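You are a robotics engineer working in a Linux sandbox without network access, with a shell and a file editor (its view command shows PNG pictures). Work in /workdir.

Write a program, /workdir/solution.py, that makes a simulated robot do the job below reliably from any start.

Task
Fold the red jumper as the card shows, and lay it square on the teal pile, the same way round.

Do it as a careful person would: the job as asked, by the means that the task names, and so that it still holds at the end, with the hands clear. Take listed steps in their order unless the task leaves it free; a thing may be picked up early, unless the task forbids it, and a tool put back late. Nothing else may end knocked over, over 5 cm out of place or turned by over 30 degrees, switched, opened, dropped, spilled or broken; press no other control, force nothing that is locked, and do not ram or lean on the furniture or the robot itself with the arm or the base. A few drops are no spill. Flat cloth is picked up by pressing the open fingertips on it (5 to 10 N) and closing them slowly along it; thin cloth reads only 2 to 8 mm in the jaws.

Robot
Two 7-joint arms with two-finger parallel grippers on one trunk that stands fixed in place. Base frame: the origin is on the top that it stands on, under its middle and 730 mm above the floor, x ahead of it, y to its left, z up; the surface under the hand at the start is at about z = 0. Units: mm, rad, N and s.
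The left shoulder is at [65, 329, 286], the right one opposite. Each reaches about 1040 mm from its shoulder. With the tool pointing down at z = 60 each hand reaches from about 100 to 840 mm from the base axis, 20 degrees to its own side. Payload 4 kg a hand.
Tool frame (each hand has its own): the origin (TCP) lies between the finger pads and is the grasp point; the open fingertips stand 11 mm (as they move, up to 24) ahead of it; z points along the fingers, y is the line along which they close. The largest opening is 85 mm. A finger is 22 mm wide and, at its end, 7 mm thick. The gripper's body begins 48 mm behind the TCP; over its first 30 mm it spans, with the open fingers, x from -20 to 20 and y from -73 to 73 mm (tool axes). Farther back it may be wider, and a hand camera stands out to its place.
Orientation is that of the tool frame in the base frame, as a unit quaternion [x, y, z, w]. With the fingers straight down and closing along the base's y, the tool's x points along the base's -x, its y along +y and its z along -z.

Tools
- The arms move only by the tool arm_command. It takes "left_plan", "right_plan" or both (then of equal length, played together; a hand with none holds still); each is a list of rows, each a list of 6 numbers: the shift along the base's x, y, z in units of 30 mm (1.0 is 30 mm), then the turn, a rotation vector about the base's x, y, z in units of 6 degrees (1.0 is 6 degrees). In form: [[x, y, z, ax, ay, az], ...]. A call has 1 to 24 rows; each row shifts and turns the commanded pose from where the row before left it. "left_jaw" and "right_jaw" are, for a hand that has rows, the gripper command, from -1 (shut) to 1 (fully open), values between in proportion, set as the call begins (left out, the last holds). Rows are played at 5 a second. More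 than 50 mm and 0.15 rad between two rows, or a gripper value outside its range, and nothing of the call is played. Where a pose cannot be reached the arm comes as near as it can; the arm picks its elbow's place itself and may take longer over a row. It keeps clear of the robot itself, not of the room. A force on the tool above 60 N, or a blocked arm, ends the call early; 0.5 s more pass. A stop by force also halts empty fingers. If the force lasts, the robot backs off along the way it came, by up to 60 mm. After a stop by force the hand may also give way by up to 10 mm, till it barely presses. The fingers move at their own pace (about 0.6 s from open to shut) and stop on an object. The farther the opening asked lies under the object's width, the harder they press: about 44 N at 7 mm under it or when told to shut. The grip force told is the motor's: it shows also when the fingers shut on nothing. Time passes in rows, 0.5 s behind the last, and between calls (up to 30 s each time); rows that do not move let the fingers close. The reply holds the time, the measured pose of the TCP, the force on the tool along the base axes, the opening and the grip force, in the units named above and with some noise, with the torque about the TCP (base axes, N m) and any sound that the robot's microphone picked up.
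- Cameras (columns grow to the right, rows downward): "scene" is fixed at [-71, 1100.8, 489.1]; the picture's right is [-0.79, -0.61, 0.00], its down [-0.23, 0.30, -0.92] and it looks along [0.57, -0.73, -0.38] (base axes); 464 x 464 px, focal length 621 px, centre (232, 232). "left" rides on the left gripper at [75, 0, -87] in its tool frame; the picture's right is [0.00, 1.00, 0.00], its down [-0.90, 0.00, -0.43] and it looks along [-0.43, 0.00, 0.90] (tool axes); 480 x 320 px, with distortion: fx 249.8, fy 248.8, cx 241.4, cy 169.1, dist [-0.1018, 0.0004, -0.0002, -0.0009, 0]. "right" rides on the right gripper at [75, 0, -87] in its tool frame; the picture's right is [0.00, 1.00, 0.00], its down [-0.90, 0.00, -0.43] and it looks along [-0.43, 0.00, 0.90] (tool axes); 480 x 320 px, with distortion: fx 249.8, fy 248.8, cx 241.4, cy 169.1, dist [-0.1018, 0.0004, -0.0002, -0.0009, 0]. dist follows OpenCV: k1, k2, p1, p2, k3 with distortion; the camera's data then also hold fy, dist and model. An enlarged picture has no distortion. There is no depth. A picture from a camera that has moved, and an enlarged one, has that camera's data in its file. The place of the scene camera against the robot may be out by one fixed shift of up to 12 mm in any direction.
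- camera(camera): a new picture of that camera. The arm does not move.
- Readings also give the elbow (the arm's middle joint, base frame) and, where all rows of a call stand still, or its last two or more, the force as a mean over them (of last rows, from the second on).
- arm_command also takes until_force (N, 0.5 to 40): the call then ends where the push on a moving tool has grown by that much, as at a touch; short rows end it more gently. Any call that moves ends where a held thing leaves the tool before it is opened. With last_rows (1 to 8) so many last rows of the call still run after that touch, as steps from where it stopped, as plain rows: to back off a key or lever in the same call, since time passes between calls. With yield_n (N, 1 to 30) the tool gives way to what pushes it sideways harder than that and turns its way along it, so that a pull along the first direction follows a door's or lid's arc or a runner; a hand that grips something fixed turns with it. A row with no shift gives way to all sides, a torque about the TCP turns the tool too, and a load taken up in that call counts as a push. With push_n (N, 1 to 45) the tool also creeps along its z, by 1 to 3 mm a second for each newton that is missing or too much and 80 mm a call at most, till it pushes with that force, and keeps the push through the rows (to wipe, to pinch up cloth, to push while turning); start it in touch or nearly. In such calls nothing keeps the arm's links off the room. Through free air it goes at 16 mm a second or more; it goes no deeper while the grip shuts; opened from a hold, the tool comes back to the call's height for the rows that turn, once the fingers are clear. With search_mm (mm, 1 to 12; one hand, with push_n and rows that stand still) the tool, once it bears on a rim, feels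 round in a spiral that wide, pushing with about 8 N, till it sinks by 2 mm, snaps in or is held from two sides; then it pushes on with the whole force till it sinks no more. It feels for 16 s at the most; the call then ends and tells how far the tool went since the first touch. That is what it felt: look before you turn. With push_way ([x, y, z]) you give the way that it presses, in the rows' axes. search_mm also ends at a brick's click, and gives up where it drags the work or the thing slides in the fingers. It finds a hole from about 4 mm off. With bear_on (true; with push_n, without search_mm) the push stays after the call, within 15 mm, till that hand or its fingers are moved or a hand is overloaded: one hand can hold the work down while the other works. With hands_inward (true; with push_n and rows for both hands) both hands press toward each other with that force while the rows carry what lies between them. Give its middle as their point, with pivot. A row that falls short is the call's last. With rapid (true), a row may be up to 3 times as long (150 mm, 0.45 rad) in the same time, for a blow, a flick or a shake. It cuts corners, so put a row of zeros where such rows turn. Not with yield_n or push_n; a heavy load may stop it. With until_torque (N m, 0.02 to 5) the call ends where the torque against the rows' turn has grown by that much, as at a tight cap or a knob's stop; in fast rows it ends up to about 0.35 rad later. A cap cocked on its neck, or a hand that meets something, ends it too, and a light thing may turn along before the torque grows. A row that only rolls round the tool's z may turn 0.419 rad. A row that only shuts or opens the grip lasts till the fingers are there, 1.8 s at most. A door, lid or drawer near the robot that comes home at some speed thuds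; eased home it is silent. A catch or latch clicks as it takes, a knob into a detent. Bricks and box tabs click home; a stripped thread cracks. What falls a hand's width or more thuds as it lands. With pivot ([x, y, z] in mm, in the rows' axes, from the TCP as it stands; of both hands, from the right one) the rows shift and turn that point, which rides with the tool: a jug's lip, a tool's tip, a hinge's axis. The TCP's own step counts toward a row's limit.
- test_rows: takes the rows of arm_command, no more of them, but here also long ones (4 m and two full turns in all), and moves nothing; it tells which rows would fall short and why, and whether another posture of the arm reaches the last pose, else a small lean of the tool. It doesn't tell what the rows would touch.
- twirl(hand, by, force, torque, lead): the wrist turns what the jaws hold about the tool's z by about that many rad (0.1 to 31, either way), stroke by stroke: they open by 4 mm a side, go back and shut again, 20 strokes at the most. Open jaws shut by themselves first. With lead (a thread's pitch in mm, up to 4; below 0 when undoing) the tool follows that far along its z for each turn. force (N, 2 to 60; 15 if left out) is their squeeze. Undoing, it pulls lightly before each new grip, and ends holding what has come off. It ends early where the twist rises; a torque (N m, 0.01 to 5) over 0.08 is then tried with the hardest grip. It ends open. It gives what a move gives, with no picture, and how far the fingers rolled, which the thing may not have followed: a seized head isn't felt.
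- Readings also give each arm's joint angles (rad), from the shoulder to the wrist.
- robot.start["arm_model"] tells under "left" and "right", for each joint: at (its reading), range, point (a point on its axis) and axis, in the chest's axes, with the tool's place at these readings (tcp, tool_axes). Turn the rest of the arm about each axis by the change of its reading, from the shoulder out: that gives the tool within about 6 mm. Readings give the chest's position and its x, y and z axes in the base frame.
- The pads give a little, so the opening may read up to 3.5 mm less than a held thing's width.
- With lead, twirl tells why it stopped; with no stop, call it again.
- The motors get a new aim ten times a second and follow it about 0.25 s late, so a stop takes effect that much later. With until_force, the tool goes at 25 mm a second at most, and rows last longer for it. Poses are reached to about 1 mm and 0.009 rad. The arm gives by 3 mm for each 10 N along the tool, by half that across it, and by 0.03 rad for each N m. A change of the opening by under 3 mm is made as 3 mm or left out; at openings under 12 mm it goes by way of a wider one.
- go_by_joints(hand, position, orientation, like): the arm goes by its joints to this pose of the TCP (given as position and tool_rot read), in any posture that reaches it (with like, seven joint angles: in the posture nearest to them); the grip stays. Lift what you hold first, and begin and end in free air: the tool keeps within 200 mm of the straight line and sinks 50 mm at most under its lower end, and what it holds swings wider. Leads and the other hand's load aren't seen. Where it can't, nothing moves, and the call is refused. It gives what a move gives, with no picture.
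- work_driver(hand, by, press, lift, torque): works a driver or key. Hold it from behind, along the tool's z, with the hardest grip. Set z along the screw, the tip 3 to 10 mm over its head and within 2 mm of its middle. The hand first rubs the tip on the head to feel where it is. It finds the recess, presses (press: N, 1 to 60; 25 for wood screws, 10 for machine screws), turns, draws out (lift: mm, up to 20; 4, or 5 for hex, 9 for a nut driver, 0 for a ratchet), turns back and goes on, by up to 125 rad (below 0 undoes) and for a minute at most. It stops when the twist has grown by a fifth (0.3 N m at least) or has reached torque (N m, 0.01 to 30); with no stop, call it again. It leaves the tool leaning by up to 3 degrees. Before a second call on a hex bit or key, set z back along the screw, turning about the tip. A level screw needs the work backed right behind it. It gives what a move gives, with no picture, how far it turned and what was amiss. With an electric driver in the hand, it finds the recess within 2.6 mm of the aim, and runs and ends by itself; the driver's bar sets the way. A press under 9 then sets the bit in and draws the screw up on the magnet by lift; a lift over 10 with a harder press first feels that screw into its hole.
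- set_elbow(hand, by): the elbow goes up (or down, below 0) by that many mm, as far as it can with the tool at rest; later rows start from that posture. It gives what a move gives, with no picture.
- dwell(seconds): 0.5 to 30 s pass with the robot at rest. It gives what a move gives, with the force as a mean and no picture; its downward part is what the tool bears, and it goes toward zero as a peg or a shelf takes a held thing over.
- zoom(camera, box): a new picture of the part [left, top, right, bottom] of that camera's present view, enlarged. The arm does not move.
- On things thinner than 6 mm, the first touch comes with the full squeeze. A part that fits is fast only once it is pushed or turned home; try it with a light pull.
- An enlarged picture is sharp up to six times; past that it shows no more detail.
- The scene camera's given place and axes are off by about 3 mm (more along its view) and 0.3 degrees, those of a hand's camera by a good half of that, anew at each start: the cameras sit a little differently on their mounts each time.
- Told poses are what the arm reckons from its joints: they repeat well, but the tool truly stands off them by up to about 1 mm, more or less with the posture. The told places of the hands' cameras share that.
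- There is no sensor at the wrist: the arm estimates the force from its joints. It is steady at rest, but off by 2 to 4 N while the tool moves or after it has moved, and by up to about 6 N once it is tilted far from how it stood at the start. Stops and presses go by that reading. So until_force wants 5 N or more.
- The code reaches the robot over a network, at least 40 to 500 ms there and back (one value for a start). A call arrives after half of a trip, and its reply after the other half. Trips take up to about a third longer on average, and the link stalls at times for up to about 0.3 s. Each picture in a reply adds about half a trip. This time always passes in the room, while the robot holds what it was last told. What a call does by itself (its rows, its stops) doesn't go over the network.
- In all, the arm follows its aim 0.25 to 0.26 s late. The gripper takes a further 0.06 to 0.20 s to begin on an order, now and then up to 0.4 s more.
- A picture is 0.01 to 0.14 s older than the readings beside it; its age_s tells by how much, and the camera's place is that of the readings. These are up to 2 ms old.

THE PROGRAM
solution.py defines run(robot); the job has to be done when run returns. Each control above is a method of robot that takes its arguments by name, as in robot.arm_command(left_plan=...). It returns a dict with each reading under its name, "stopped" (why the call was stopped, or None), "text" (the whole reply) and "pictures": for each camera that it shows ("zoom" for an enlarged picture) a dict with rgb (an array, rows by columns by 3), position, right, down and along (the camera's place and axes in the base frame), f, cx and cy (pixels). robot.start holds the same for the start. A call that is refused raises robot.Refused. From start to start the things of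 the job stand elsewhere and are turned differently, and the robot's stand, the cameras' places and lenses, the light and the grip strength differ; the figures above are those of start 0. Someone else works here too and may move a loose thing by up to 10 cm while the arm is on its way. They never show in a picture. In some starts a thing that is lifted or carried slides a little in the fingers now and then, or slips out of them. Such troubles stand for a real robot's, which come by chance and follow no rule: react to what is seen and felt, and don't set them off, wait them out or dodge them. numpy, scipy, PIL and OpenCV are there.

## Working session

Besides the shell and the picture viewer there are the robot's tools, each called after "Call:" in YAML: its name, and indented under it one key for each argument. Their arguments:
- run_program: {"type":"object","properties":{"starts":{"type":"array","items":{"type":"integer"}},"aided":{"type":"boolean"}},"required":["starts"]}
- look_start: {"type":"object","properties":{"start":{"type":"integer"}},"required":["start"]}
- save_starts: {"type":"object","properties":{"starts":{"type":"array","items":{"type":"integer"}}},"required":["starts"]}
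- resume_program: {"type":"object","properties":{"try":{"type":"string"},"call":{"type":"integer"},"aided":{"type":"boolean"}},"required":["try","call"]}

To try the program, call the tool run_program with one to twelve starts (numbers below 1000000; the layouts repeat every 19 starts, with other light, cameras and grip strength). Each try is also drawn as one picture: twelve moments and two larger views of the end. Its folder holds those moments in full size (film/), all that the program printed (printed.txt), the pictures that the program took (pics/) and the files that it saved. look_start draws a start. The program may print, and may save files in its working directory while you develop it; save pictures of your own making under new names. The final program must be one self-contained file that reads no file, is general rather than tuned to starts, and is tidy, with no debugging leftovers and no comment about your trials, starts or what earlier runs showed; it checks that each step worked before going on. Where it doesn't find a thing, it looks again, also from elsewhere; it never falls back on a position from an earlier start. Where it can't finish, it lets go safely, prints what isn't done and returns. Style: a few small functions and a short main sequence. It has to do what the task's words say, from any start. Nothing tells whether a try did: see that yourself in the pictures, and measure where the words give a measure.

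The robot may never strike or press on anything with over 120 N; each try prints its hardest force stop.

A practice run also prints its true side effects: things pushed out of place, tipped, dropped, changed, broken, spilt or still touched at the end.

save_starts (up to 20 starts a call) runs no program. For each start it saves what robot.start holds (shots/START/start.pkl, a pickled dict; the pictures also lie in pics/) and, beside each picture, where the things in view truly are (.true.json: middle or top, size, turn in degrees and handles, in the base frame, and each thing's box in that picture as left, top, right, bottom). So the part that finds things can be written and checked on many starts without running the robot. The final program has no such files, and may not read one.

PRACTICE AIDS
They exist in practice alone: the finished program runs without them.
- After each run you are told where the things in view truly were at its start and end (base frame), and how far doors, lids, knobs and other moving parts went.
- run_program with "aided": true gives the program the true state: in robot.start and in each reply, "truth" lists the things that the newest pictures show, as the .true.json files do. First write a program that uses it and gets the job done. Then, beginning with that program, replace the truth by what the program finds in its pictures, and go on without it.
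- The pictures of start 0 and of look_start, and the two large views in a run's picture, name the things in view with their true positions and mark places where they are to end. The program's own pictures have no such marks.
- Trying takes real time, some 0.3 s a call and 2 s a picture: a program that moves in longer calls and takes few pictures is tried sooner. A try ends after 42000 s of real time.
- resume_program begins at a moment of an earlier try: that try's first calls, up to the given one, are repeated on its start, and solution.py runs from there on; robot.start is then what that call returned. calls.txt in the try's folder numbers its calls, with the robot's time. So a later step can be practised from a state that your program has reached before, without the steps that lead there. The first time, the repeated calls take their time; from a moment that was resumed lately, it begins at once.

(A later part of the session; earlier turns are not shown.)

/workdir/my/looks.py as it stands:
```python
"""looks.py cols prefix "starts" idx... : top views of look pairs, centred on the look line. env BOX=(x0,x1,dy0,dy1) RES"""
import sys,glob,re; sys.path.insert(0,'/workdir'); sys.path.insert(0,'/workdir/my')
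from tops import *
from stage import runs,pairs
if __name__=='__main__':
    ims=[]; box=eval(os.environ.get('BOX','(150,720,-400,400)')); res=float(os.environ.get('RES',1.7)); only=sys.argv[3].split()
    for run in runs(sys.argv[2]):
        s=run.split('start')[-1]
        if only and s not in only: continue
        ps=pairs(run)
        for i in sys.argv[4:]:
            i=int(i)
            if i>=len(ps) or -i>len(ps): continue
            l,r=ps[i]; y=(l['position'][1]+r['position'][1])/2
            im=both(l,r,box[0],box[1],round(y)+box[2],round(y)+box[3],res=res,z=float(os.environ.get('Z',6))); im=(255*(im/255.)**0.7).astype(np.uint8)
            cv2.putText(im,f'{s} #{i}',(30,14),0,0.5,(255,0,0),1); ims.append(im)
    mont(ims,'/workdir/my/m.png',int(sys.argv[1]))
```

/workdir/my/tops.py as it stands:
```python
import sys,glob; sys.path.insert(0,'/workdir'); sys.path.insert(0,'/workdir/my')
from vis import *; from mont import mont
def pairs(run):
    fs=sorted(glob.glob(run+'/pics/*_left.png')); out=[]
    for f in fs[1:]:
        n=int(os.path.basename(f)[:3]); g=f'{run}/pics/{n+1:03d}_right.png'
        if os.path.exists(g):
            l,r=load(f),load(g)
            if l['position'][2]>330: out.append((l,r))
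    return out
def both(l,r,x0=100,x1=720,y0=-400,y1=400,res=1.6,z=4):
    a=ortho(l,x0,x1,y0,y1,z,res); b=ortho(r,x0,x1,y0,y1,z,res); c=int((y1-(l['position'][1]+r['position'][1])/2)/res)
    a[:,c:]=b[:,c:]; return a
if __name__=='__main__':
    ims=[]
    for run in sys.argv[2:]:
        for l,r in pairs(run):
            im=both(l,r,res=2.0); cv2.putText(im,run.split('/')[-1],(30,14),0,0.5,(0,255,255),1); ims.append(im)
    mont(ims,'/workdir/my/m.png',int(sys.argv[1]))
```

View /workdir/my/m.png

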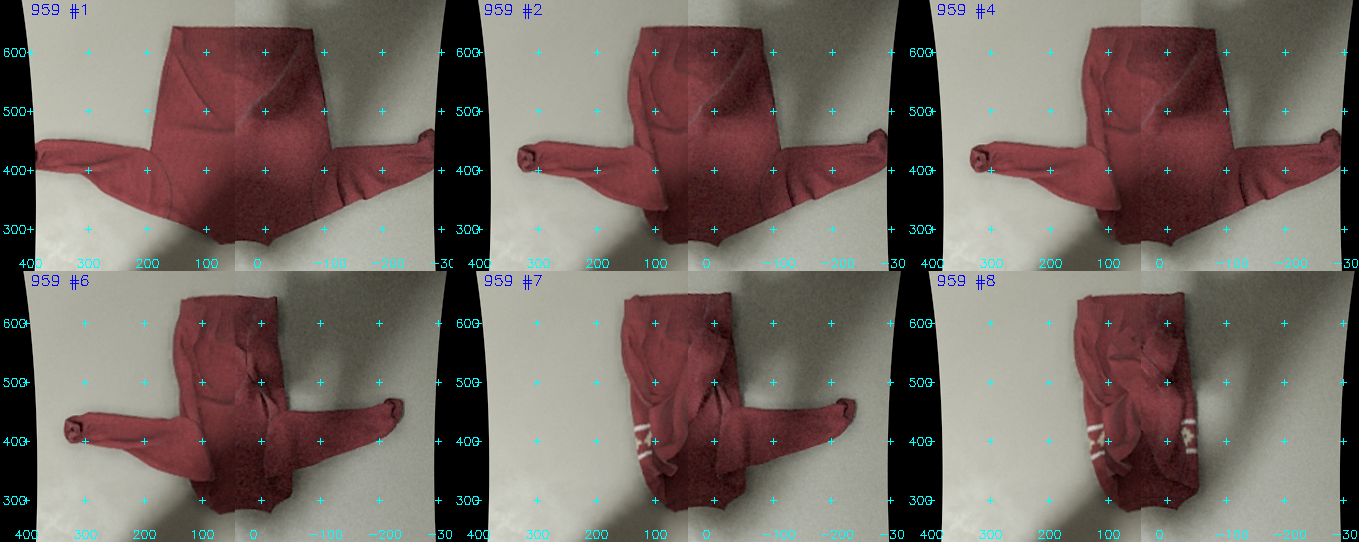

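```bash
cd /workdir && for s in 995 1014 1033 1052 1071 1090 1109 1128; do echo "== $s"; grep -E "^\[(slack|up|drawn|flipped)|hem \[|fault|frame|TROUBLE|REFUSED|Trouble|RESULT|misfit" runs/036_start$s/log.txt | sed -e 's/real=[0-9]* //' | cut -c1-200 | head -14; done
```

```text
== 995
   REFUSED go_by_joints it found no way there; nothing moved
[slack] t=68.9 l:[146, 333, 325, 90, -22, 0] F[1, -3, -1] w3.1 sw-35 r:[145, -283, 325, 90, -22, 0] F[-2, 3, 0] w4.4 sw21
[up 3.2 3.6] t=71.2 l:[145, 360, 325, 90, -22, -1] F[0, -6, 0] w3.1 sw-30 r:[146, -309, 325, 90, -22, 0] F[-2, 7, 1] w4.4 sw24
   REFUSED go_by_joints it found no way there; nothing moved
[drawn] t=85.2 l:[333, 336, 13, 70, 0, 8] F[-1, -2, 2] w3.1 sw67 r:[347, -288, 13, 110, 0, 0] F[-1, 2, 3] w3.9 sw-24
    hem [161.3  94. ] [ 167.3 -106. ] 340.7
[flipped] t=145.8 l:[502, 102, 8, 90, 5, 0] F[-1, -2, 3] w2.3 sw-30 r:[502, -104, 8, 90, 5, 0] F[-1, 1, 2] w2.3 sw-30
    spread fault 36.0 220:39/-57 280:201/-159 340:331/-311 ends 218 534
   REFUSED go_by_joints it found no way there; nothing moved
   REFUSED go_by_joints it found no way there; nothing moved
[slack] t=211.6 l:[147, 333, 325, 90, -22, 0] F[0, -1, 0] w5.2 sw-26 r:[147, -284, 325, 90, -22, 0] F[-1, 1, -1] w4.7 sw-25
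[up 1.6 0.8] t=213.9 l:[146, 360, 325, 90, -22, 0] F[0, -3, 0] w5.2 sw-22 r:[145, -309, 325, 90, -22, 0] F[-1, 2, 0] w4.7 sw-22
[up 1.6 2.2] t=216.2 l:[146, 359, 325, 90, -22, 0] F[0, -4, 0] w5.2 sw-22 r:[146, -325, 325, 90, -23, 0] F[-2, 4, 0] w4.7 sw-21
[up 1.6 2.7] t=218.6 l:[146, 360, 325, 90, -23, 0] F[-1, -4, 0] w5.2 sw-21 r:[146, -340, 325, 90, -22, 0] F[-1, 4, -1] w4.7 sw-19
== 1014
   TROUBLE set_elbow stopped (right hand): the arm was blocked (forearm on something outside); the commanded pose is now the measured one ['right hand out of reach, approached as far as the arm can: r
   TROUBLE go_by_joints stopped (right hand): the arm was blocked (forearm on something outside); the commanded pose is now the measured one [] [([254.6, 156.9, 203.9], [0.501, 0.033, -0.229, 2.199, 0
   TROUBLE go_by_joints stopped (right hand): the arm was blocked (forearm on something outside); the commanded pose is now the measured one [] [([365.5, 201.4, 204.5], [0.4, 0.157, -0.026, 2.054, 0.0
   TROUBLE arm_command None ['right hand out of reach, approached as far as the arm can: row 5 (row 5: joint 6, 7 at its end (1 is at the shoulder); short by 7.0 mm and 0.07 rad)'] [([361.9, 177.1, 16
   TROUBLE arm_command None ['right hand out of reach, approached as far as the arm can: row 1 (row 1: joint 6, 7 at its end (1 is at the shoulder); short by 8.0 mm and 0.105 rad)'] [([362.3, 174.0, 1
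<run_path>.Trouble: a move ended 100 mm short (out of reach)
   TROUBLE set_elbow stopped (right hand): the arm was blocked (forearm on something outside); the commanded pose is now the measured one ['right hand out of reach, approached as far as the arm can: r
   TROUBLE go_by_joints stopped (right hand): the arm was blocked (forearm on something outside); the commanded pose is now the measured one [] [([271.0, 174.1, 194.4], [0.785, 0.044, 0.169, 2.227, -0
   TROUBLE arm_command stopped in row 3 (right hand): the arm was blocked (forearm on something outside); the commanded pose is now the measured one [] [([263.9, 163.8, 231.4], [0.813, -0.009, 0.122, 
    points = repeat(arms, line, None, spread, lambda points: spread_fault(points, arms.wall))
    points = frame.local(look(arms, frame.origin[1]))
    raise Trouble(f"a move ended {miss:.0f} mm short ({self.state['stopped'] or 'out of reach'})")
<run_path>.Trouble: a move ended 182 mm short (stopped in row 3 (right hand): the arm was blocked (forearm on something outside); the commanded pose is now the measured one)
== 1033
[slack] t=67.7 l:[146, 333, 325, 90, -23, 0] F[1, -2, 2] w2.8 sw23 r:[146, -283, 324, 90, -23, 0] F[1, 0, 2] w4.8 sw14
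[up 0.9 0.9] t=70.1 l:[146, 360, 325, 90, -23, 0] F[0, -2, 2] w2.8 sw27 r:[146, -310, 326, 90, -23, 0] F[0, 2, 1] w4.8 sw17
[up 0.9 0.3] t=72.4 l:[146, 360, 325, 90, -23, 0] F[1, -3, 1] w2.8 sw26 r:[146, -325, 324, 90, -23, 0] F[0, -1, 1] w4.8 sw19
[up 0.9 0.8] t=74.7 l:[146, 360, 325, 90, -23, 0] F[1, -3, 2] w2.8 sw27 r:[146, -340, 325, 90, -23, 0] F[0, 1, 1] w4.8 sw20
[up 0.9 1.5] t=77.1 l:[147, 360, 325, 90, -23, 0] F[0, -3, 2] w2.8 sw27 r:[146, -355, 325, 90, -23, 0] F[0, 2, 1] w4.8 sw22
[drawn] t=87.1 l:[337, 337, 12, 70, 1, 6] F[2, -2, 1] w2.8 sw-14 r:[347, -333, 12, 110, 2, -5] F[0, 1, 0] w4.4 sw-15
    hem [155.3  74. ] [ 143.3 -122. ] 296.7
[flipped] t=154.2 l:[487, 67, 8, -90, -3, 0] F[0, -1, 2] w3.6 sw-23 r:[487, -135, 8, -90, 4, 0] F[-1, 1, 2] w3.6 sw-36
    spread fault -15.0 220:34/-135 280:201/-246 340:330/-337 ends 198 536
    draw_back fault -5.0 220:114/-186 280:210/-276 340:330/-337 ends 172 506
    frame [151.2 -58.2] 0.6287612013320032 30:35/-67 55:118/-109 100:221/-197 160:361/-288 220:143/-293 280:137/-138 340:131/-117 ends 20 356
    fold_side left fault 12.0 30:36/-62 55:78/-109 100:166/-197 160:264/-304 220:122/-307 280:90/-142 340:58/-118 ends 22 359
    fold_side left fault -19.0 30:4/-61 55:70/-111 100:145/-197 160:228/-304 220:103/-307 280:68/-142 340:56/-118 ends 22 359
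    fold_side right fault 6.0 30:2/-62 55:70/-104 100:144/-168 160:228/-288 220:103/-308 280:70/-91 340:61/-64 ends 22 365
== 1052
[slack] t=71.9 l:[146, 332, 325, 90, -22, 0] F[1, -1, 0] w3.6 sw22 r:[146, -283, 325, 90, -23, 1] F[1, 2, -1] w4.5 sw20
[up 0.9 4.2] t=74.4 l:[145, 359, 325, 90, -23, 0] F[0, -4, -1] w3.1 sw24 r:[146, -309, 325, 90, -22, 0] F[0, 6, 1] w4.5 sw23
[drawn] t=86.5 l:[332, 337, 12, 70, 1, 8] F[-1, 0, 0] w2.8 sw-18 r:[347, -282, 13, 110, 0, 0] F[0, 0, 2] w3.9 sw-24
    hem [155.3  84. ] [ 161.3 -114. ] 328.7
[flipped] t=150.0 l:[502, 92, 8, -90, 4, 0] F[-2, 1, 0] w2.5 sw-27 r:[502, -112, 9, -90, 6, 0] F[0, 0, 1] w2.8 sw-35
    spread fault -23.0 220:42/-69 280:215/-194 340:331/-303 ends 208 548
    draw_back fault -5.0 220:148/-158 280:243/-247 340:331/-307 ends 168 504
    frame [141.5 -22.7] 1.2995549142798093 30:43/-57 55:93/-103 100:193/-187 160:287/-269 220:236/-291 280:132/-134 340:122/-118 ends 27 360
    fold_side left fault 33.0 30:49/-49 55:78/-103 100:149/-187 160:261/-269 220:226/-292 280:117/-135 340:81/-119 ends 27 376
    fold_side left fault 32.0 30:49/-49 55:78/-103 100:149/-187 160:262/-270 220:227/-292 280:118/-135 340:83/-119 ends 27 376
    fold_side left fault 32.0 30:49/-47 55:78/-103 100:149/-187 160:261/-269 220:226/-292 280:117/-135 340:83/-119 ends 28 378
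    points = repeat(arms, body, points, step, fault, hand)
    raise Trouble(f"the step '{step.__name__.replace('_', ' ')}' did not work")
<run_path>.Trouble: the step 'fold side' did not work
== 1071
[slack] t=71.0 l:[146, 332, 325, 90, -22, 0] F[0, -1, -1] w3.1 sw21 r:[146, -283, 326, 90, -23, 0] F[-1, 2, 1] w4.8 sw20
[up 1.2 1.2] t=73.4 l:[146, 360, 325, 90, -22, 0] F[0, -2, -1] w3.1 sw25 r:[146, -309, 324, 90, -22, 0] F[0, 4, 1] w4.8 sw25
[up 1.2 2.2] t=75.9 l:[146, 360, 325, 90, -22, 0] F[0, -3, -1] w3.1 sw25 r:[146, -326, 325, 90, -22, 0] F[-1, 5, 0] w4.8 sw27
[up 1.2 3.7] t=78.3 l:[146, 360, 325, 90, -22, 0] F[0, -4, -1] w3.1 sw25 r:[146, -339, 325, 90, -22, 0] F[-1, 6, 0] w4.8 sw30
[drawn] t=92.3 l:[332, 337, 12, 69, 0, 8] F[2, -1, 0] w3.1 sw-19 r:[347, -316, 12, 110, 2, -4] F[-2, 1, 2] w4.8 sw-16
    hem [159.3  98. ] [159.3 -80. ] 328.7
[flipped] t=157.8 l:[501, 101, 9, -90, 5, 0] F[-1, -1, 0] w3.6 sw-28 r:[501, -83, 8, -90, 3, 0] F[-1, 0, 2] w3.1 sw-30
    spread fault -12.0 220:112/-93 280:240/-244 340:333/-326 ends 192 550
    draw_back fault -5.0 220:175/-156 280:258/-253 340:331/-320 ends 168 524
    frame [168.   -1.8] 0.9221803084215356 30:111/-104 55:169/-178 100:235/-255 160:320/-327 220:141/-231 280:127/-130 340:115/-103 ends -1 356
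    fold_side left fault -16.0 30:84/-102 55:87/-176 100:172/-254 160:287/-327 220:81/-230 280:74/-129 340:63/-101 ends -1 360
    fold_side right fault 15.0 30:84/-80 55:87/-90 100:172/-219 160:287/-289 220:80/-106 280:72/-110 340:63/-85 ends -1 360
    fold_side right fault -17.0 30:83/-82 55:87/-90 100:173/-204 160:287/-287 220:81/-78 280:74/-75 340:65/-70 ends 1 360
    lay_sleeve left fault -44.0 30:81/-82 55:85/-89 100:76/-205 160:81/-287 220:81/-78 280:76/-77 340:67/-72 ends 1 360
== 1090
[slack] t=73.5 l:[146, 332, 325, 90, -22, 0] F[0, 0, -1] w4.0 sw23 r:[146, -283, 324, 90, -22, 0] F[0, 0, -1] w4.8 sw20
[up -0.2 2.4] t=76.3 l:[146, 360, 325, 90, -22, 0] F[0, -2, -2] w4.0 sw28 r:[146, -310, 325, 90, -22, 0] F[-1, 3, -1] w4.8 sw24
[up -0.2 3.0] t=79.0 l:[146, 360, 325, 90, -22, 0] F[0, -2, -1] w4.0 sw27 r:[146, -325, 325, 90, -22, 0] F[-2, 4, -2] w4.8 sw27
[drawn] t=93.0 l:[333, 337, 13, 70, 0, 8] F[1, 0, 2] w4.0 sw-19 r:[347, -302, 12, 110, 1, -2] F[-1, 0, -1] w4.4 sw-23
    hem [155.3 104. ] [153.3 -86. ] 314.7
[flipped] t=165.4 l:[502, 106, 8, 90, 5, 0] F[-1, 1, 0] w2.8 sw-28 r:[501, -91, 9, 90, 4, 0] F[-2, 0, -1] w2.4 sw-30
    spread fault -18.0 220:164/-134 280:267/-250 340:333/-326 ends 180 534
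    draw_back fault -13.0 160:16/-35 220:198/-167 280:273/-252 340:331/-317 ends 160 516
    frame [159.6   9.4] -0.4256328373010072 30:87/-89 55:171/-174 100:240/-244 160:312/-315 220:143/-325 280:132/-130 340:122/-119 ends 1 357
    fold_side left fault -5.0 30:81/-89 55:98/-174 100:172/-244 160:280/-315 220:97/-325 280:78/-131 340:72/-119 ends -1 359
    fold_side right fault -2.0 30:81/-92 55:98/-97 100:172/-219 160:282/-296 220:97/-97 280:78/-85 340:73/-78 ends -3 359
    lay_sleeve left fault -21.0 30:80/-92 55:99/-97 100:102/-219 160:105/-296 220:107/-99 280:88/-87 340:74/-78 ends -3 359
    lay_sleeve right fault -27.0 30:80/-90 55:99/-94 100:102/-75 160:106/-96 220:109/-99 280:92/-88 340:76/-78 ends -3 359
    fold_hem fault -23.0 30:88/-92 55:98/-94 100:105/-78 160:112/-105 ends -3 199
== 1109
[slack] t=68.6 l:[146, 333, 325, 90, -22, 0] F[1, -5, 1] w3.1 sw22 r:[147, -282, 325, 90, -22, 0] F[4, 1, 0] w4.3 sw19
[up 2.9 3.7] t=71.0 l:[146, 359, 324, 90, -21, 0] F[1, -9, 0] w3.1 sw26 r:[146, -308, 324, 90, -22, 0] F[2, 5, 0] w4.3 sw23
[drawn] t=83.5 l:[328, 337, 12, 70, 0, 10] F[0, -3, 2] w3.1 sw-23 r:[346, -286, 13, 110, 1, 0] F[3, 0, 2] w4.1 sw-25
    hem [163.3  88. ] [ 167.3 -114. ] 336.7
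[flipped] t=153.1 l:[497, 94, 8, -90, 5, 0] F[2, 0, 2] w2.4 sw-23 r:[498, -113, 9, -90, 7, 0] F[3, 0, 2] w2.9 sw-36
   TROUBLE set_elbow stopped (left hand): the arm was blocked (upper arm on something outside); the commanded pose is now the measured one ['left hand out of reach, approached as far as the arm can: r
    spread fault -29.0 220:-47/-59 280:145/-168 340:327/-317 ends 224 548
    draw_back fault -3.0 160:-53/-61 220:139/-167 280:228/-258 340:331/-317 ends 166 488
    frame [131.4 -19.8] -1.1152689453632434 30:47/-52 55:65/-72 100:181/-170 160:338/-254 220:146/-308 280:140/-139 340:135/-122 ends 35 357
    fold_side left fault 12.0 30:-37/-42 55:66/-73 100:134/-170 160:325/-255 220:293/-308 280:89/-140 340:64/-123 ends 37 359
    fold_side left fault -13.0 30:-35/-42 55:65/-75 100:110/-170 160:155/-254 220:285/-308 280:74/-140 340:65/-122 ends 37 359
    fold_side right fault 2.0 55:61/-67 100:109/-130 160:155/-204 220:285/-293 280:82/-87 340:79/-59 ends 41 359
    fold_side right fault 1.0 55:61/-66 100:110/-130 160:155/-203 220:286/-293 280:82/-85 340:79/-59 ends 41 359
    fold_side right fault 1.0 55:61/-66 100:109/-130 160:155/-203 220:285/-293 280:82/-85 340:78/-59 ends 41 361
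== 1128
[slack] t=67.0 l:[146, 332, 326, 90, -23, 0] F[2, 0, 0] w3.0 sw23 r:[147, -282, 325, 90, -22, 0] F[1, 2, -2] w4.8 sw20
[up 1.5 4.4] t=69.4 l:[146, 358, 325, 90, -22, 0] F[0, -6, 2] w3.0 sw27 r:[146, -308, 325, 90, -22, 0] F[2, 6, -1] w4.8 sw24
[drawn] t=81.2 l:[332, 337, 12, 70, 1, 8] F[1, 0, 1] w3.0 sw-19 r:[346, -281, 12, 110, 0, 0] F[1, 2, 3] w4.4 sw-22
    hem [163.3  96. ] [ 159.3 -108. ] 336.7
[flipped] t=145.3 l:[500, 95, 8, -90, 4, 0] F[2, -1, 3] w2.2 sw-26 r:[501, -115, 9, -90, 6, 0] F[2, 3, 1] w3.0 sw-36
    spread fault -29.0 220:41/-55 280:181/-186 340:329/-317 ends 216 550
    draw_back fault -7.0 160:-53/-59 220:163/-163 280:244/-253 340:333/-314 ends 166 502
    frame [145.1 -16.4] 0.5432530339910093 30:45/-61 55:112/-115 100:207/-202 160:338/-282 220:149/-305 280:141/-138 340:128/-126 ends 20 357
    fold_side left fault 36.0 30:12/-55 55:75/-117 100:169/-202 160:325/-282 220:139/-305 280:119/-139 340:72/-128 ends 22 372
    fold_side left fault 35.0 30:12/-55 55:75/-116 100:169/-202 160:330/-282 220:189/-305 280:118/-139 340:73/-127 ends 22 372
    fold_side left fault 35.0 30:11/-55 55:75/-116 100:169/-202 160:328/-282 220:188/-306 280:118/-139 340:73/-128 ends 22 372
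    points = repeat(arms, body, points, step, fault, hand)
    raise Trouble(f"the step '{step.__name__.replace('_', ' ')}' did not work")
<run_path>.Trouble: the step 'fold side' did not work
```

```bash
cd /workdir && BOX="(110,600,-230,230)" RES=1.35 python3 my/looks.py 3 036 "1052 1109 1128" 0 1 2
```

```text
(no output)
```

View /workdir/my/m.png

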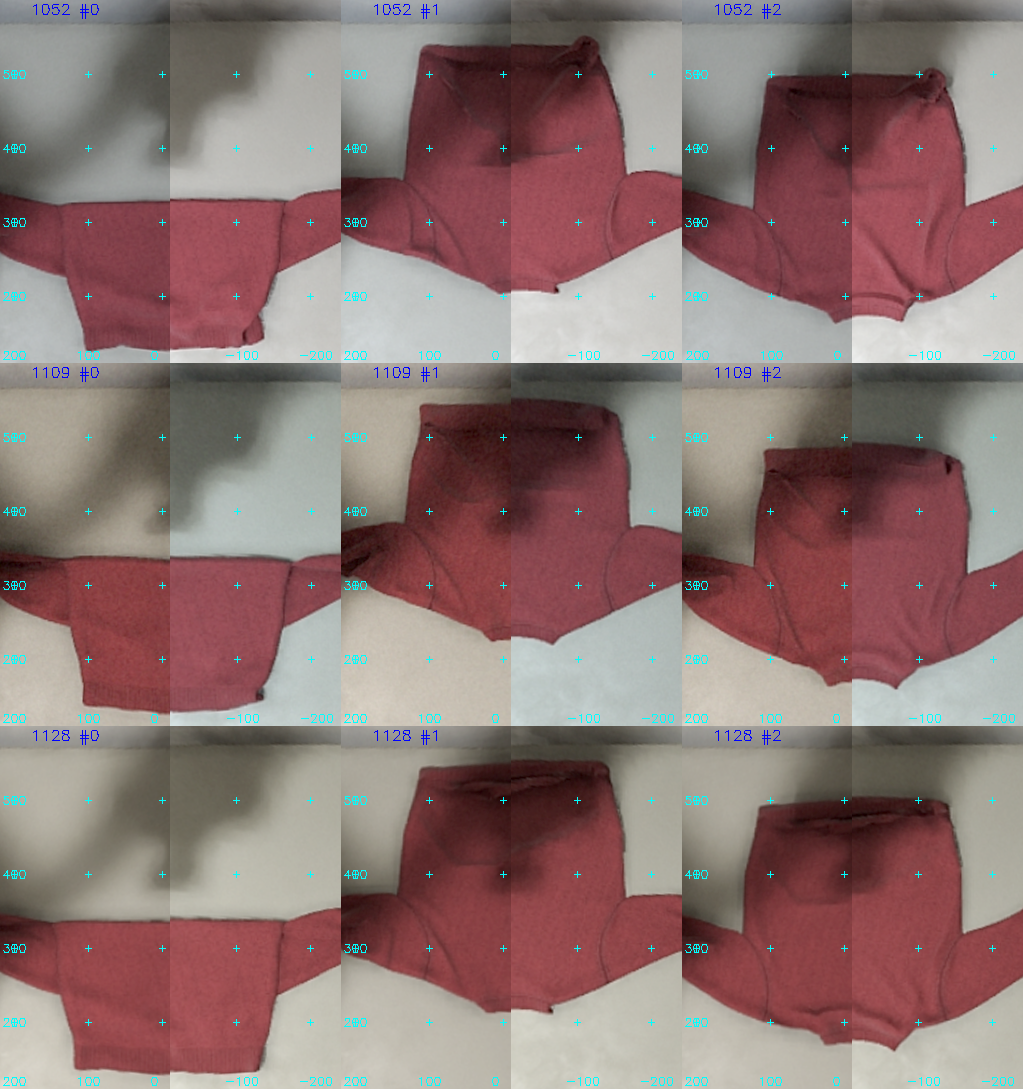

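```bash
cd /workdir && head -12 runs/036_start1014/log.txt | cut -c1-700; echo; head -20 runs/036_start1014/calls.txt | cut -c1-260; echo; grep -B6 -A1 -E "TROUBLE" runs/036_start1109/log.txt | cut -c1-700 | head -30; echo;  grep -B4 -E "TROUBLE" runs/036_start1033/log.txt | cut -c1-600 | head -40
```

```text
    elbow right 73 -> 81 [ 519. -161.  546.] cost 71 gap 362
    elbow right 69 -> 81 [ 320. -163.  502.] cost 19 gap 321
   TROUBLE set_elbow stopped (right hand): the arm was blocked (forearm on something outside); the commanded pose is now the measured one ['right hand out of reach, approached as far as the arm can: row 1'] [([254.6, 156.8, 203.9], [0.501, 0.033, -0.229, 2.199, 0.012, 0.904, -1.785], [74.1, 329.0, 705.9]), ([254.0, -161.2, 202.4], [-0.333, 0.923, -1.93, 2.187, 0.846, 1.45, 1.213], [369.0, -452.1, 545.1])]
   TROUBLE go_by_joints stopped (right hand): the arm was blocked (forearm on something outside); the commanded pose is now the measured one [] [([254.6, 156.9, 203.9], [0.501, 0.033, -0.229, 2.199, 0.012, 0.904, -1.785], [74.1, 329.0, 705.9]), ([249.1, -165.0, 194.7], [-0.304, 0.974, -1.929, 2.189, 0.85, 1.487, 1.105], [385.0, -446.0, 526.9])]
variant {'lead': 3, 'shear': 0, 'taut': 2.6, 'drop': 0, 'comb': 20, 'land': 24, 'bite': 36, 'apart': 66, 'corner': 16, 'lag': 11, 'down': -106, 'more': 0, 'roll': -45, 'out_z': 61, 'out_roll': -12, 'line': 12, 'draw_u': 25, 'draw_z': 56.5, 'pat_u': -55, 'pat_z': 59} card [368. 472.] pile [183.1 495. ] 7.11731481552124 y -10.0
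[heap] t=28.8 real=21 l:[367, 202, 181, 90, 3, 1] F[-1, -1, 1] w39.6 sw1 r:[367, -18, 180, -90, 0, 0] F[1, 0, 0] w40.3 sw90
    tips [350.4 150.5] [431.3  -2.4]
   TROUBLE go_by_joints stopped (right hand): the arm was blocked (forearm on something outside); the commanded pose is now the measured one [] [([365.5, 201.4, 204.5], [0.4, 0.157, -0.026, 2.054, 0.044, 0.887, -2.021], [122.9, 309.0, 701.0]), ([355.7, -24.5, 185.6], [0.061, 0.969, -1.485, 1.672, 0.927, 1.487, 2.737], [402.9, -320.1, 530.0])]
    elbow right 64 -> 75 [369.  -9. 495.] cost 18 gap 211
    elbow left 2 -> -12 [349. 200. 514.] cost 18 gap 211
   TROUBLE arm_command None ['right hand out of reach, approached as far as the arm can: row 5 (row 5: joint 6, 7 at its end (1 is at the shoulder); short by 7.0 mm and 0.07 rad)'] [([361.9, 177.1, 166.3], [1.148, 0.314, 0.841, 2.103, -0.298, 0.827, 1.473], [122.0, 210.0, 685.1]), ([391.9, -11.8, 159.2], [0.185, 1.477, -2.021, 1.696, 1.47, 2.049, 3.061], [473.9, -267.9, 330.9])]
   TROUBLE arm_command None ['right hand out of reach, approached as far as the arm can: row 1 (row 1: joint 6, 7 at its end (1 is at the shoulder); short by 8.0 mm and 0.105 rad)'] [([362.3, 174.0, 162.0], [1.145, 0.326, 0.831, 2.105, -0.311, 0.815, 1.478], [123.9, 206.0, 682.9]), ([391.1, -12.2, 159.6], [0.183, 1.475, -2.019, 1.7, 1.466, 2.049, 3.056], [474.0, -268.2, 332.0])]

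1 0.1 s camera
2 1.5 s set_elbow
3 3.0 s arm_command
4 4.3 s set_elbow
5 6.0 s arm_command
6 18.7 s go_by_joints
7 19.8 s set_elbow
8 22.2 s go_by_joints
9 22.2 s camera
10 24.4 s arm_command
11 24.4 s camera
12 24.6 s camera
13 26.8 s arm_command
14 28.8 s arm_command
15 28.8 s camera
16 28.9 s camera
17 30.6 s set_elbow
18 34.6 s go_by_joints
19 44.5 s go_by_joints
20 46.1 s set_elbow

    elbow left 21 -> -18 [298.  93. 472.] cost 3 gap 206
    elbow left -20 -> -33 [438.  94. 450.] cost 2 gap 187
    elbow right -12 -> -33 [ 371. -113.  441.] cost 2 gap 187
[flipped] t=153.1 real=1420 l:[497, 94, 8, -90, 5, 0] F[2, 0, 2] w2.4 sw-23 r:[498, -113, 9, -90, 7, 0] F[3, 0, 2] w2.9 sw-36
    elbow right -36 -> -30 [ 458. -112.  340.] cost 5 gap 138
    elbow left -23 -> -30 [469.  93. 342.] cost 5 gap 138
   TROUBLE set_elbow stopped (left hand): the arm was blocked (upper arm on something outside); the commanded pose is now the measured one ['left hand out of reach, approached as far as the arm can: row 1'] [([491.4, 86.8, 32.6], [0.75, 0.764, 0.323, 1.765, -0.318, 0.592, 1.33], [278.0, 135.0, 588.0]), ([494.4, -113.7, 32.5], [1.002, 0.852, 0.792, 1.848, -0.866, 0.696, -1.316], [237.8, -65.1, 560.2])]
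    elbow got -11

    fold_side right fault 5.0 30:1/-62 55:70/-104 100:145/-167 160:228/-286 220:103/-308 280:70/-88 340:61/-63 ends 22 363
    elbow left 19 -> -12 [349. 291. 383.] cost 2 gap 604
[down] t=372.2 real=2101 l:[338, 260, 3, -18, 7, 2] F[0, 0, 10] w36.9 sw-2 r:[276, -387, 155, -45, 0, 0] F[0, 1, 0] w40.0 sw2
    elbow left -2 -> -27 [296. 249. 332.] cost 2 gap 490
   TROUBLE set_elbow stopped (left hand): the arm was blocked (upper arm on something outside); the commanded pose is now the measured one ['left hand out of reach, approached as far as the arm can: row 1'] [([335.8, 258.7, 28.3], [0.093, 0.567, -0.319, 2.487, -1.571, -0.25, 1.548], [284.0, 315.0, 641.9]), ([275.8, -387.3, 179.4], [0.318, -0.033, 0.574, 2.363, 0.026, 0.799, -0.545], [51.9, -338.9, 706.1])]
    elbow got 11
   TROUBLE arm_command stopped in row 2 (left hand): the arm was blocked (upper arm on something outside); the commanded pose is now the measured one [] [([338.6, 252.2, 33.1], [-0.035, 0.571, -0.435, 2.443, -1.864, -0.264, 1.883], [285.3, 344.1, 641.2]), ([275.7, -387.4, 179.4], [0.318, -0.033, 0.574, 2.363, 0.026, 0.799, -0.545], [51.9, -338.9, 706.1])]
--
    elbow got 14
    elbow left 20 -> -24 [336. -45. 534.] cost 3 gap 349
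   REFUSED go_by_joints it found no way there; nothing moved
    elbow got 15
   TROUBLE arm_command stopped in row 5 (left hand): the arm was blocked (upper arm on something outside); the commanded pose is now the measured one [] [([414.3, -59.2, 184.7], [0.604, 0.66, -0.443, 1.395, -2.8, -1.161, 1.162], [274.1, 189.9, 619.9]), ([275.7, -387.5, 179.4], [0.318, -0.033, 0.574, 2.363, 0.026, 0.799, -0.545], [51.9, -338.9, 706.1])]
    elbow left 18 -> -18 [403. -68. 494.] cost 2 gap 344
   REFUSED go_by_joints it found no way there; nothing moved
    elbow got 15
   TROUBLE arm_command stopped in row 2 (left hand): the arm was blocked (upper arm on something outside); the commanded pose is now the measured one [] [([417.6, -63.9, 177.3], [0.637, 0.677, -0.398, 1.375, -2.819, -1.157, 1.159], [273.9, 179.0, 615.0]), ([275.5, -387.6, 179.4], [0.316, -0.033, 0.574, 2.365, 0.026, 0.799, -0.545], [51.9, -338.9, 706.1])]
<run_path>.Trouble: a move ended 156 mm short (stopped in row 2 (left hand): the arm was blocked (upper arm on something outside); the commanded pose is now the measured one)
    elbow left 16 -> -12 [407. -75. 487.] cost 2 gap 339
   REFUSED go_by_joints it found no way there; nothing moved
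    elbow got 16
   TROUBLE arm_command stopped in row 3 (left hand): the arm was blocked (upper arm on something outside); the commanded pose is now the measured one [] [([417.9, -62.9, 162.2], [0.654, 0.686, -0.391, 1.415, -2.777, -1.108, 1.121], [273.3, 174.1, 613.0]), ([275.8, -387.5, 179.3], [0.316, -0.033, 0.574, 2.363, 0.026, 0.799, -0.545], [51.9, -338.9, 706.1])]
--
    elbow right 6 -> 24 [ 353. -393.  383.] cost 7 gap 678
[down] t=427.2 real=2400 l:[275, 272, 155, 45, 0, 0] F[1, -1, 2] w40.0 sw1 r:[362, -359, 2, 23, 9, 6] F[0, -1, 10] w36.4 sw7
    elbow right -1 -> -12 [ 322. -332.  332.] cost 32 gap 559
    elbow got 7
   TROUBLE arm_command stopped in row 2 (right hand): the arm was blocked (upper arm on something outside); the commanded pose is now the measured one [] [([275.6, 272.6, 179.1], [0.454, -0.012, 0.202, 2.349, 0.0, 0.806, -1.031], [58.9, 337.1, 707.0]), ([358.6, -349.0, 31.3], [0.065, 0.572, -0.168, 2.44, 1.405, 0.346, -1.206], [287.0, -321.0, 639.9])]
--
    corners [[-88.0, 87.0], [-59.0, -105.0], [63.0, -60.0], [6.0, 104.0]]
    band -14 12 moved 17 collar 7
[pat] t=610.1 real=4120 l:[127, 533, 61, 8, -12, -2] F[-1, 0, 13] w48.8 sw36 r:[274, 61, 156, 45, 0, 0] F[1, 0, 1] w28.4 sw8
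[pat] t=614.4 real=4151 l:[140, 438, 63, 8, -27, -4] F[-2, 0, 19] w49.2 sw35 r:[274, 61, 156, 45, 0, 0] F[1, 1, 1] w28.4 sw8
   TROUBLE arm_command stopped in row 2 (left hand): the held thing left the tool; the commanded pose is now the measured one [] [([148.0, 439.2, 145.4], [1.346, -0.394, 1.7, 2.484, 0.536, 1.007, -0.204], [38.1, 484.0, 677.0]), ([273.7, 61.2, 179.7], [0.897, 0.471, -0.246, 1.698, 0.131, 0.99, -0.407], [183.0, -185.2, 661.2])]
```

```bash
cd /workdir && head -44 runs/036_start995/log.txt | cut -c1-200; for s in 1071 1090; do echo == $s; grep -E "TROUBLE|REFUSED|RESULT|misfit|band" runs/036_start$s/log.txt | cut -c1-200; done
```

```text
variant {'lead': 3, 'shear': 0, 'taut': 2.6, 'drop': 0, 'comb': 20, 'land': 24, 'bite': 36, 'apart': 66, 'corner': 16, 'lag': 11, 'down': -106, 'more': 0, 'roll': -45, 'out_z': 61, 'out_roll': -12, 'l
    elbow right 1 -> -12 [320. -65. 514.] cost 1 gap 352
[heap] t=32.4 real=27 l:[361, 205, 180, 90, 3, 0] F[0, 0, 0] w40.3 sw4 r:[362, -15, 181, -90, 0, 0] F[-1, 1, 0] w40.3 sw-16
    tips [349.8 150.1] [430.9   1.3]
    elbow left 2 -> -12 [345. 206. 515.] cost 1 gap 220
    elbow right 1 -> -15 [364. -13. 514.] cost 1 gap 220
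    elbow right -12 -> -21 [442.   3. 383.] cost 1 gap 175
[down] t=56.3 real=89 l:[358, 154, 2, -91, 0, -1] F[-2, 0, 11] w37.2 sw-16 r:[441, 7, 4, -39, 0, 0] F[0, 1, 9] w30.4 sw-18
[shut] t=58.2 real=149 l:[358, 154, 4, -91, 0, -1] F[-2, -3, 10] w3.6 sw-16 r:[441, 8, 5, -38, 0, 1] F[1, 2, 10] w6.5 sw-18
    truth centre=[357, 73, 23] own_corners=[[361, 173, 7], [457, -2, 4], [385, 33, 9], [302, 60, 3]] neck=[418, 105, 2] top_z=84 0.19
[lift] t=64.3 real=340 l:[271, 243, 200, 5, 0, 0] F[0, -2, 1] w3.1 sw-27 r:[272, -138, 200, 31, 0, 0] F[-1, 1, 1] w4.7 sw0
      left [2.126, 0.33, 2.112, 2.251, -0.312, 1.091, 0.08] [-2.1, 202.2, 682.0]
      right [1.065, 0.049, 0.344, 2.107, -0.01, 0.991, -0.18] [76.0, -313.0, 706.0]
   REFUSED go_by_joints it found no way there; nothing moved
[slack] t=68.9 real=464 l:[146, 333, 325, 90, -22, 0] F[1, -3, -1] w3.1 sw-35 r:[145, -283, 325, 90, -22, 0] F[-2, 3, 0] w4.4 sw21
      left [1.941, 0.421, 2.475, 2.016, -0.033, 1.787, -0.953] [11.9, 161.0, 668.1]
      right [1.11, -0.321, 0.623, 2.009, -0.01, 1.731, 1.033] [8.0, -449.1, 685.9]
[up 3.2 3.6] t=71.2 real=550 l:[145, 360, 325, 90, -22, -1] F[0, -6, 0] w3.1 sw-30 r:[146, -309, 325, 90, -22, 0] F[-2, 7, 1] w4.4 sw24
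    elbow right -17 -> -33 [ 325. -284.  440.] cost 6 gap 395
    elbow left 17 -> -15 [326. 335. 439.] cost 6 gap 395
   REFUSED go_by_joints it found no way there; nothing moved
    elbow got 15
    elbow left 15 -> 72 [332. 337. 369.] cost 12 gap 572
[drawn] t=85.2 real=870 l:[333, 336, 13, 70, 0, 8] F[-1, -2, 2] w3.1 sw67 r:[347, -288, 13, 110, 0, 0] F[-1, 2, 3] w3.9 sw-24
      left [2.391, -1.143, 1.73, 2.443, 1.396, 1.285, -2.84] [346.9, 579.9, 466.0]
      right [0.709, 0.627, 0.773, 2.382, -1.007, 0.501, 2.829] [255.1, -172.9, 624.0]
[look] t=116.5 real=939 l:[231, 120, 380, 87, 0, 6] F[-2, -1, 1] w40.0 sw1 r:[230, -140, 380, -90, 0, -6] F[-1, 2, 0] w40.0 sw-1
    truth centre=[289, -1, 7] own_corners=[[308, 325, 10], [355, -259, 11], [265, -170, 1], [249, 142, 1]] neck=[211, -13, 2] top_z=30 0.57
    hem [161.3  94. ] [ 167.3 -106. ] 340.7
[down] t=128.4 real=957 l:[145, 94, 1, 71, 4, 1] F[-2, 0, 7] w34.1 sw-2 r:[151, -106, 1, 90, 3, -3] F[0, 2, 7] w34.1 sw13
[shut] t=129.7 real=984 l:[162, 94, 2, 71, 4, 1] F[0, -1, 5] w2.3 sw-2 r:[168, -106, 3, 90, 4, -2] F[-3, 1, 9] w2.3 sw12
    elbow left -2 -> -15 [136.  90. 333.] cost 26 gap 183
    elbow right 28 -> -21 [ 281. -106.  461.] cost 3 gap 205
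[flipped] t=145.8 real=1287 l:[502, 102, 8, 90, 5, 0] F[-1, -2, 3] w2.3 sw-30 r:[502, -104, 8, 90, 5, 0] F[-1, 1, 2] w2.3 sw-30
[look] t=170.1 real=1391 l:[231, 120, 380, 87, 1, 6] F[0, -2, -1] w40.3 sw1 r:[231, -140, 380, -90, 0, -6] F[2, -1, 0] w40.3 sw0
    truth centre=[371, -4, 6] own_corners=[[306, 310, 8], [369, -258, 11], [279, -169, 1], [264, 137, 1]] neck=[222, -15, 2] top_z=38 0.75
    spread fault 36.0 220:39/-57 280:201/-159 340:331/-311 ends 218 534
[heap] t=174.8 real=1396 l:[373, 200, 180, 90, 4, 0] F[-1, -1, 1] w40.3 sw0 r:[373, -19, 180, -90, 0, 0] F[0, 0, 0] w40.3 sw4
    tips [335.8 306.7] [ 463.9 -120. ]
    elbow right 4 -> -12 [372. -21. 514.] cost 1 gap 223
[heap] t=180.2 real=1400 l:[336, 336, 180, 90, 0, 0] F[0, 1, 2] w40.3 sw0 r:[441, -150, 179, -90, 9, 0] F[0, 1, 2] w40.3 sw-9
    tips [325.4 327. ] [ 367.5 -264. ]
[heap] t=182.1 real=1403 l:[325, 357, 180, 90, 0, 0] F[-1, -2, 0] w40.3 sw0 r:[367, -294, 181, -90, 3, 0] F[0, 2, 0] w40.3 sw-4
    tips [325.4 326.8] [ 356.1 -295.4]
== 1071
RESULT u -95 73 v -81 83 box [-95.6 -90.9] [82.2 90.7] neck [77.1 10.7] z56.0 top 98.0 cz 69.0 pile 186.0 491.0 8
RESULT u -90 84 v -82 86 box [-90.3 -94. ] [89.1 90.4] neck [88.8 15.1] z55.0 top 98.0 cz 69.0 pile 186.0 491.0 8
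    band 6 7 moved 0 collar 10
RESULT u -84 90 v -88 85 box [-87.3 -92. ] [96.7 94.4] neck [96.9  0.9] z54.0 top 98.0 cz 69.0 pile 186.0 491.0 8
    band 12 -2 moved 0 collar -3
   TROUBLE arm_command stopped in row 2 (left hand): the held thing left the tool; the commanded pose is now the measured one [] [([127.7, 531.6, 146.9], [0.768, -0.386, 1.649, 2.426, 0.609, 0.871, 0.
   TROUBLE arm_command stopped in row 2 (left hand): the held thing left the tool; the commanded pose is now the measured one [] [([146.7, 435.6, 146.3], [1.377, -0.353, 1.773, 2.475, 0.487, 0.995, -0
RESULT u -88 90 v -88 83 box [-89.6 -91. ] [96.7 92.7] neck [95.9  1. ] z54.0 top 90.0 cz 66.0 pile 186.0 491.0 8
misfit 3.51859714806362
== 1090
RESULT u -99 72 v -88 89 box [-101.2 -103.3] [ 76.9 100.8] neck [76.2 -0.4] z53.0 top 93.0 cz 67.0 pile 184.0 494.0 8
RESULT u -99 73 v -88 89 box [-100.9 -103.6] [ 78.3 101. ] neck [77.6  2.4] z53.0 top 92.0 cz 66.0 pile 184.0 494.0 8
    band -5 1 moved 1 collar 4
RESULT u -92 84 v -90 93 box [ -92.8 -102.6] [ 91.6 102. ] neck [89.9 -3.3] z53.0 top 91.0 cz 66.0 pile 184.0 494.0 8
    band 8 -3 moved 0 collar -3
   TROUBLE arm_command stopped in row 2 (left hand): the held thing left the tool; the commanded pose is now the measured one [] [([145.0, 440.1, 145.5], [1.349, -0.37, 1.74, 2.482, 0.517, 0.998, -0.1
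RESULT u -93 83 v -91 93 box [ -94.3 -102.6] [ 89.4 101.7] neck [87.7 -5. ] z53.0 top 86.0 cz 64.0 pile 184.0 494.0 8
misfit 7.418949605197071
```

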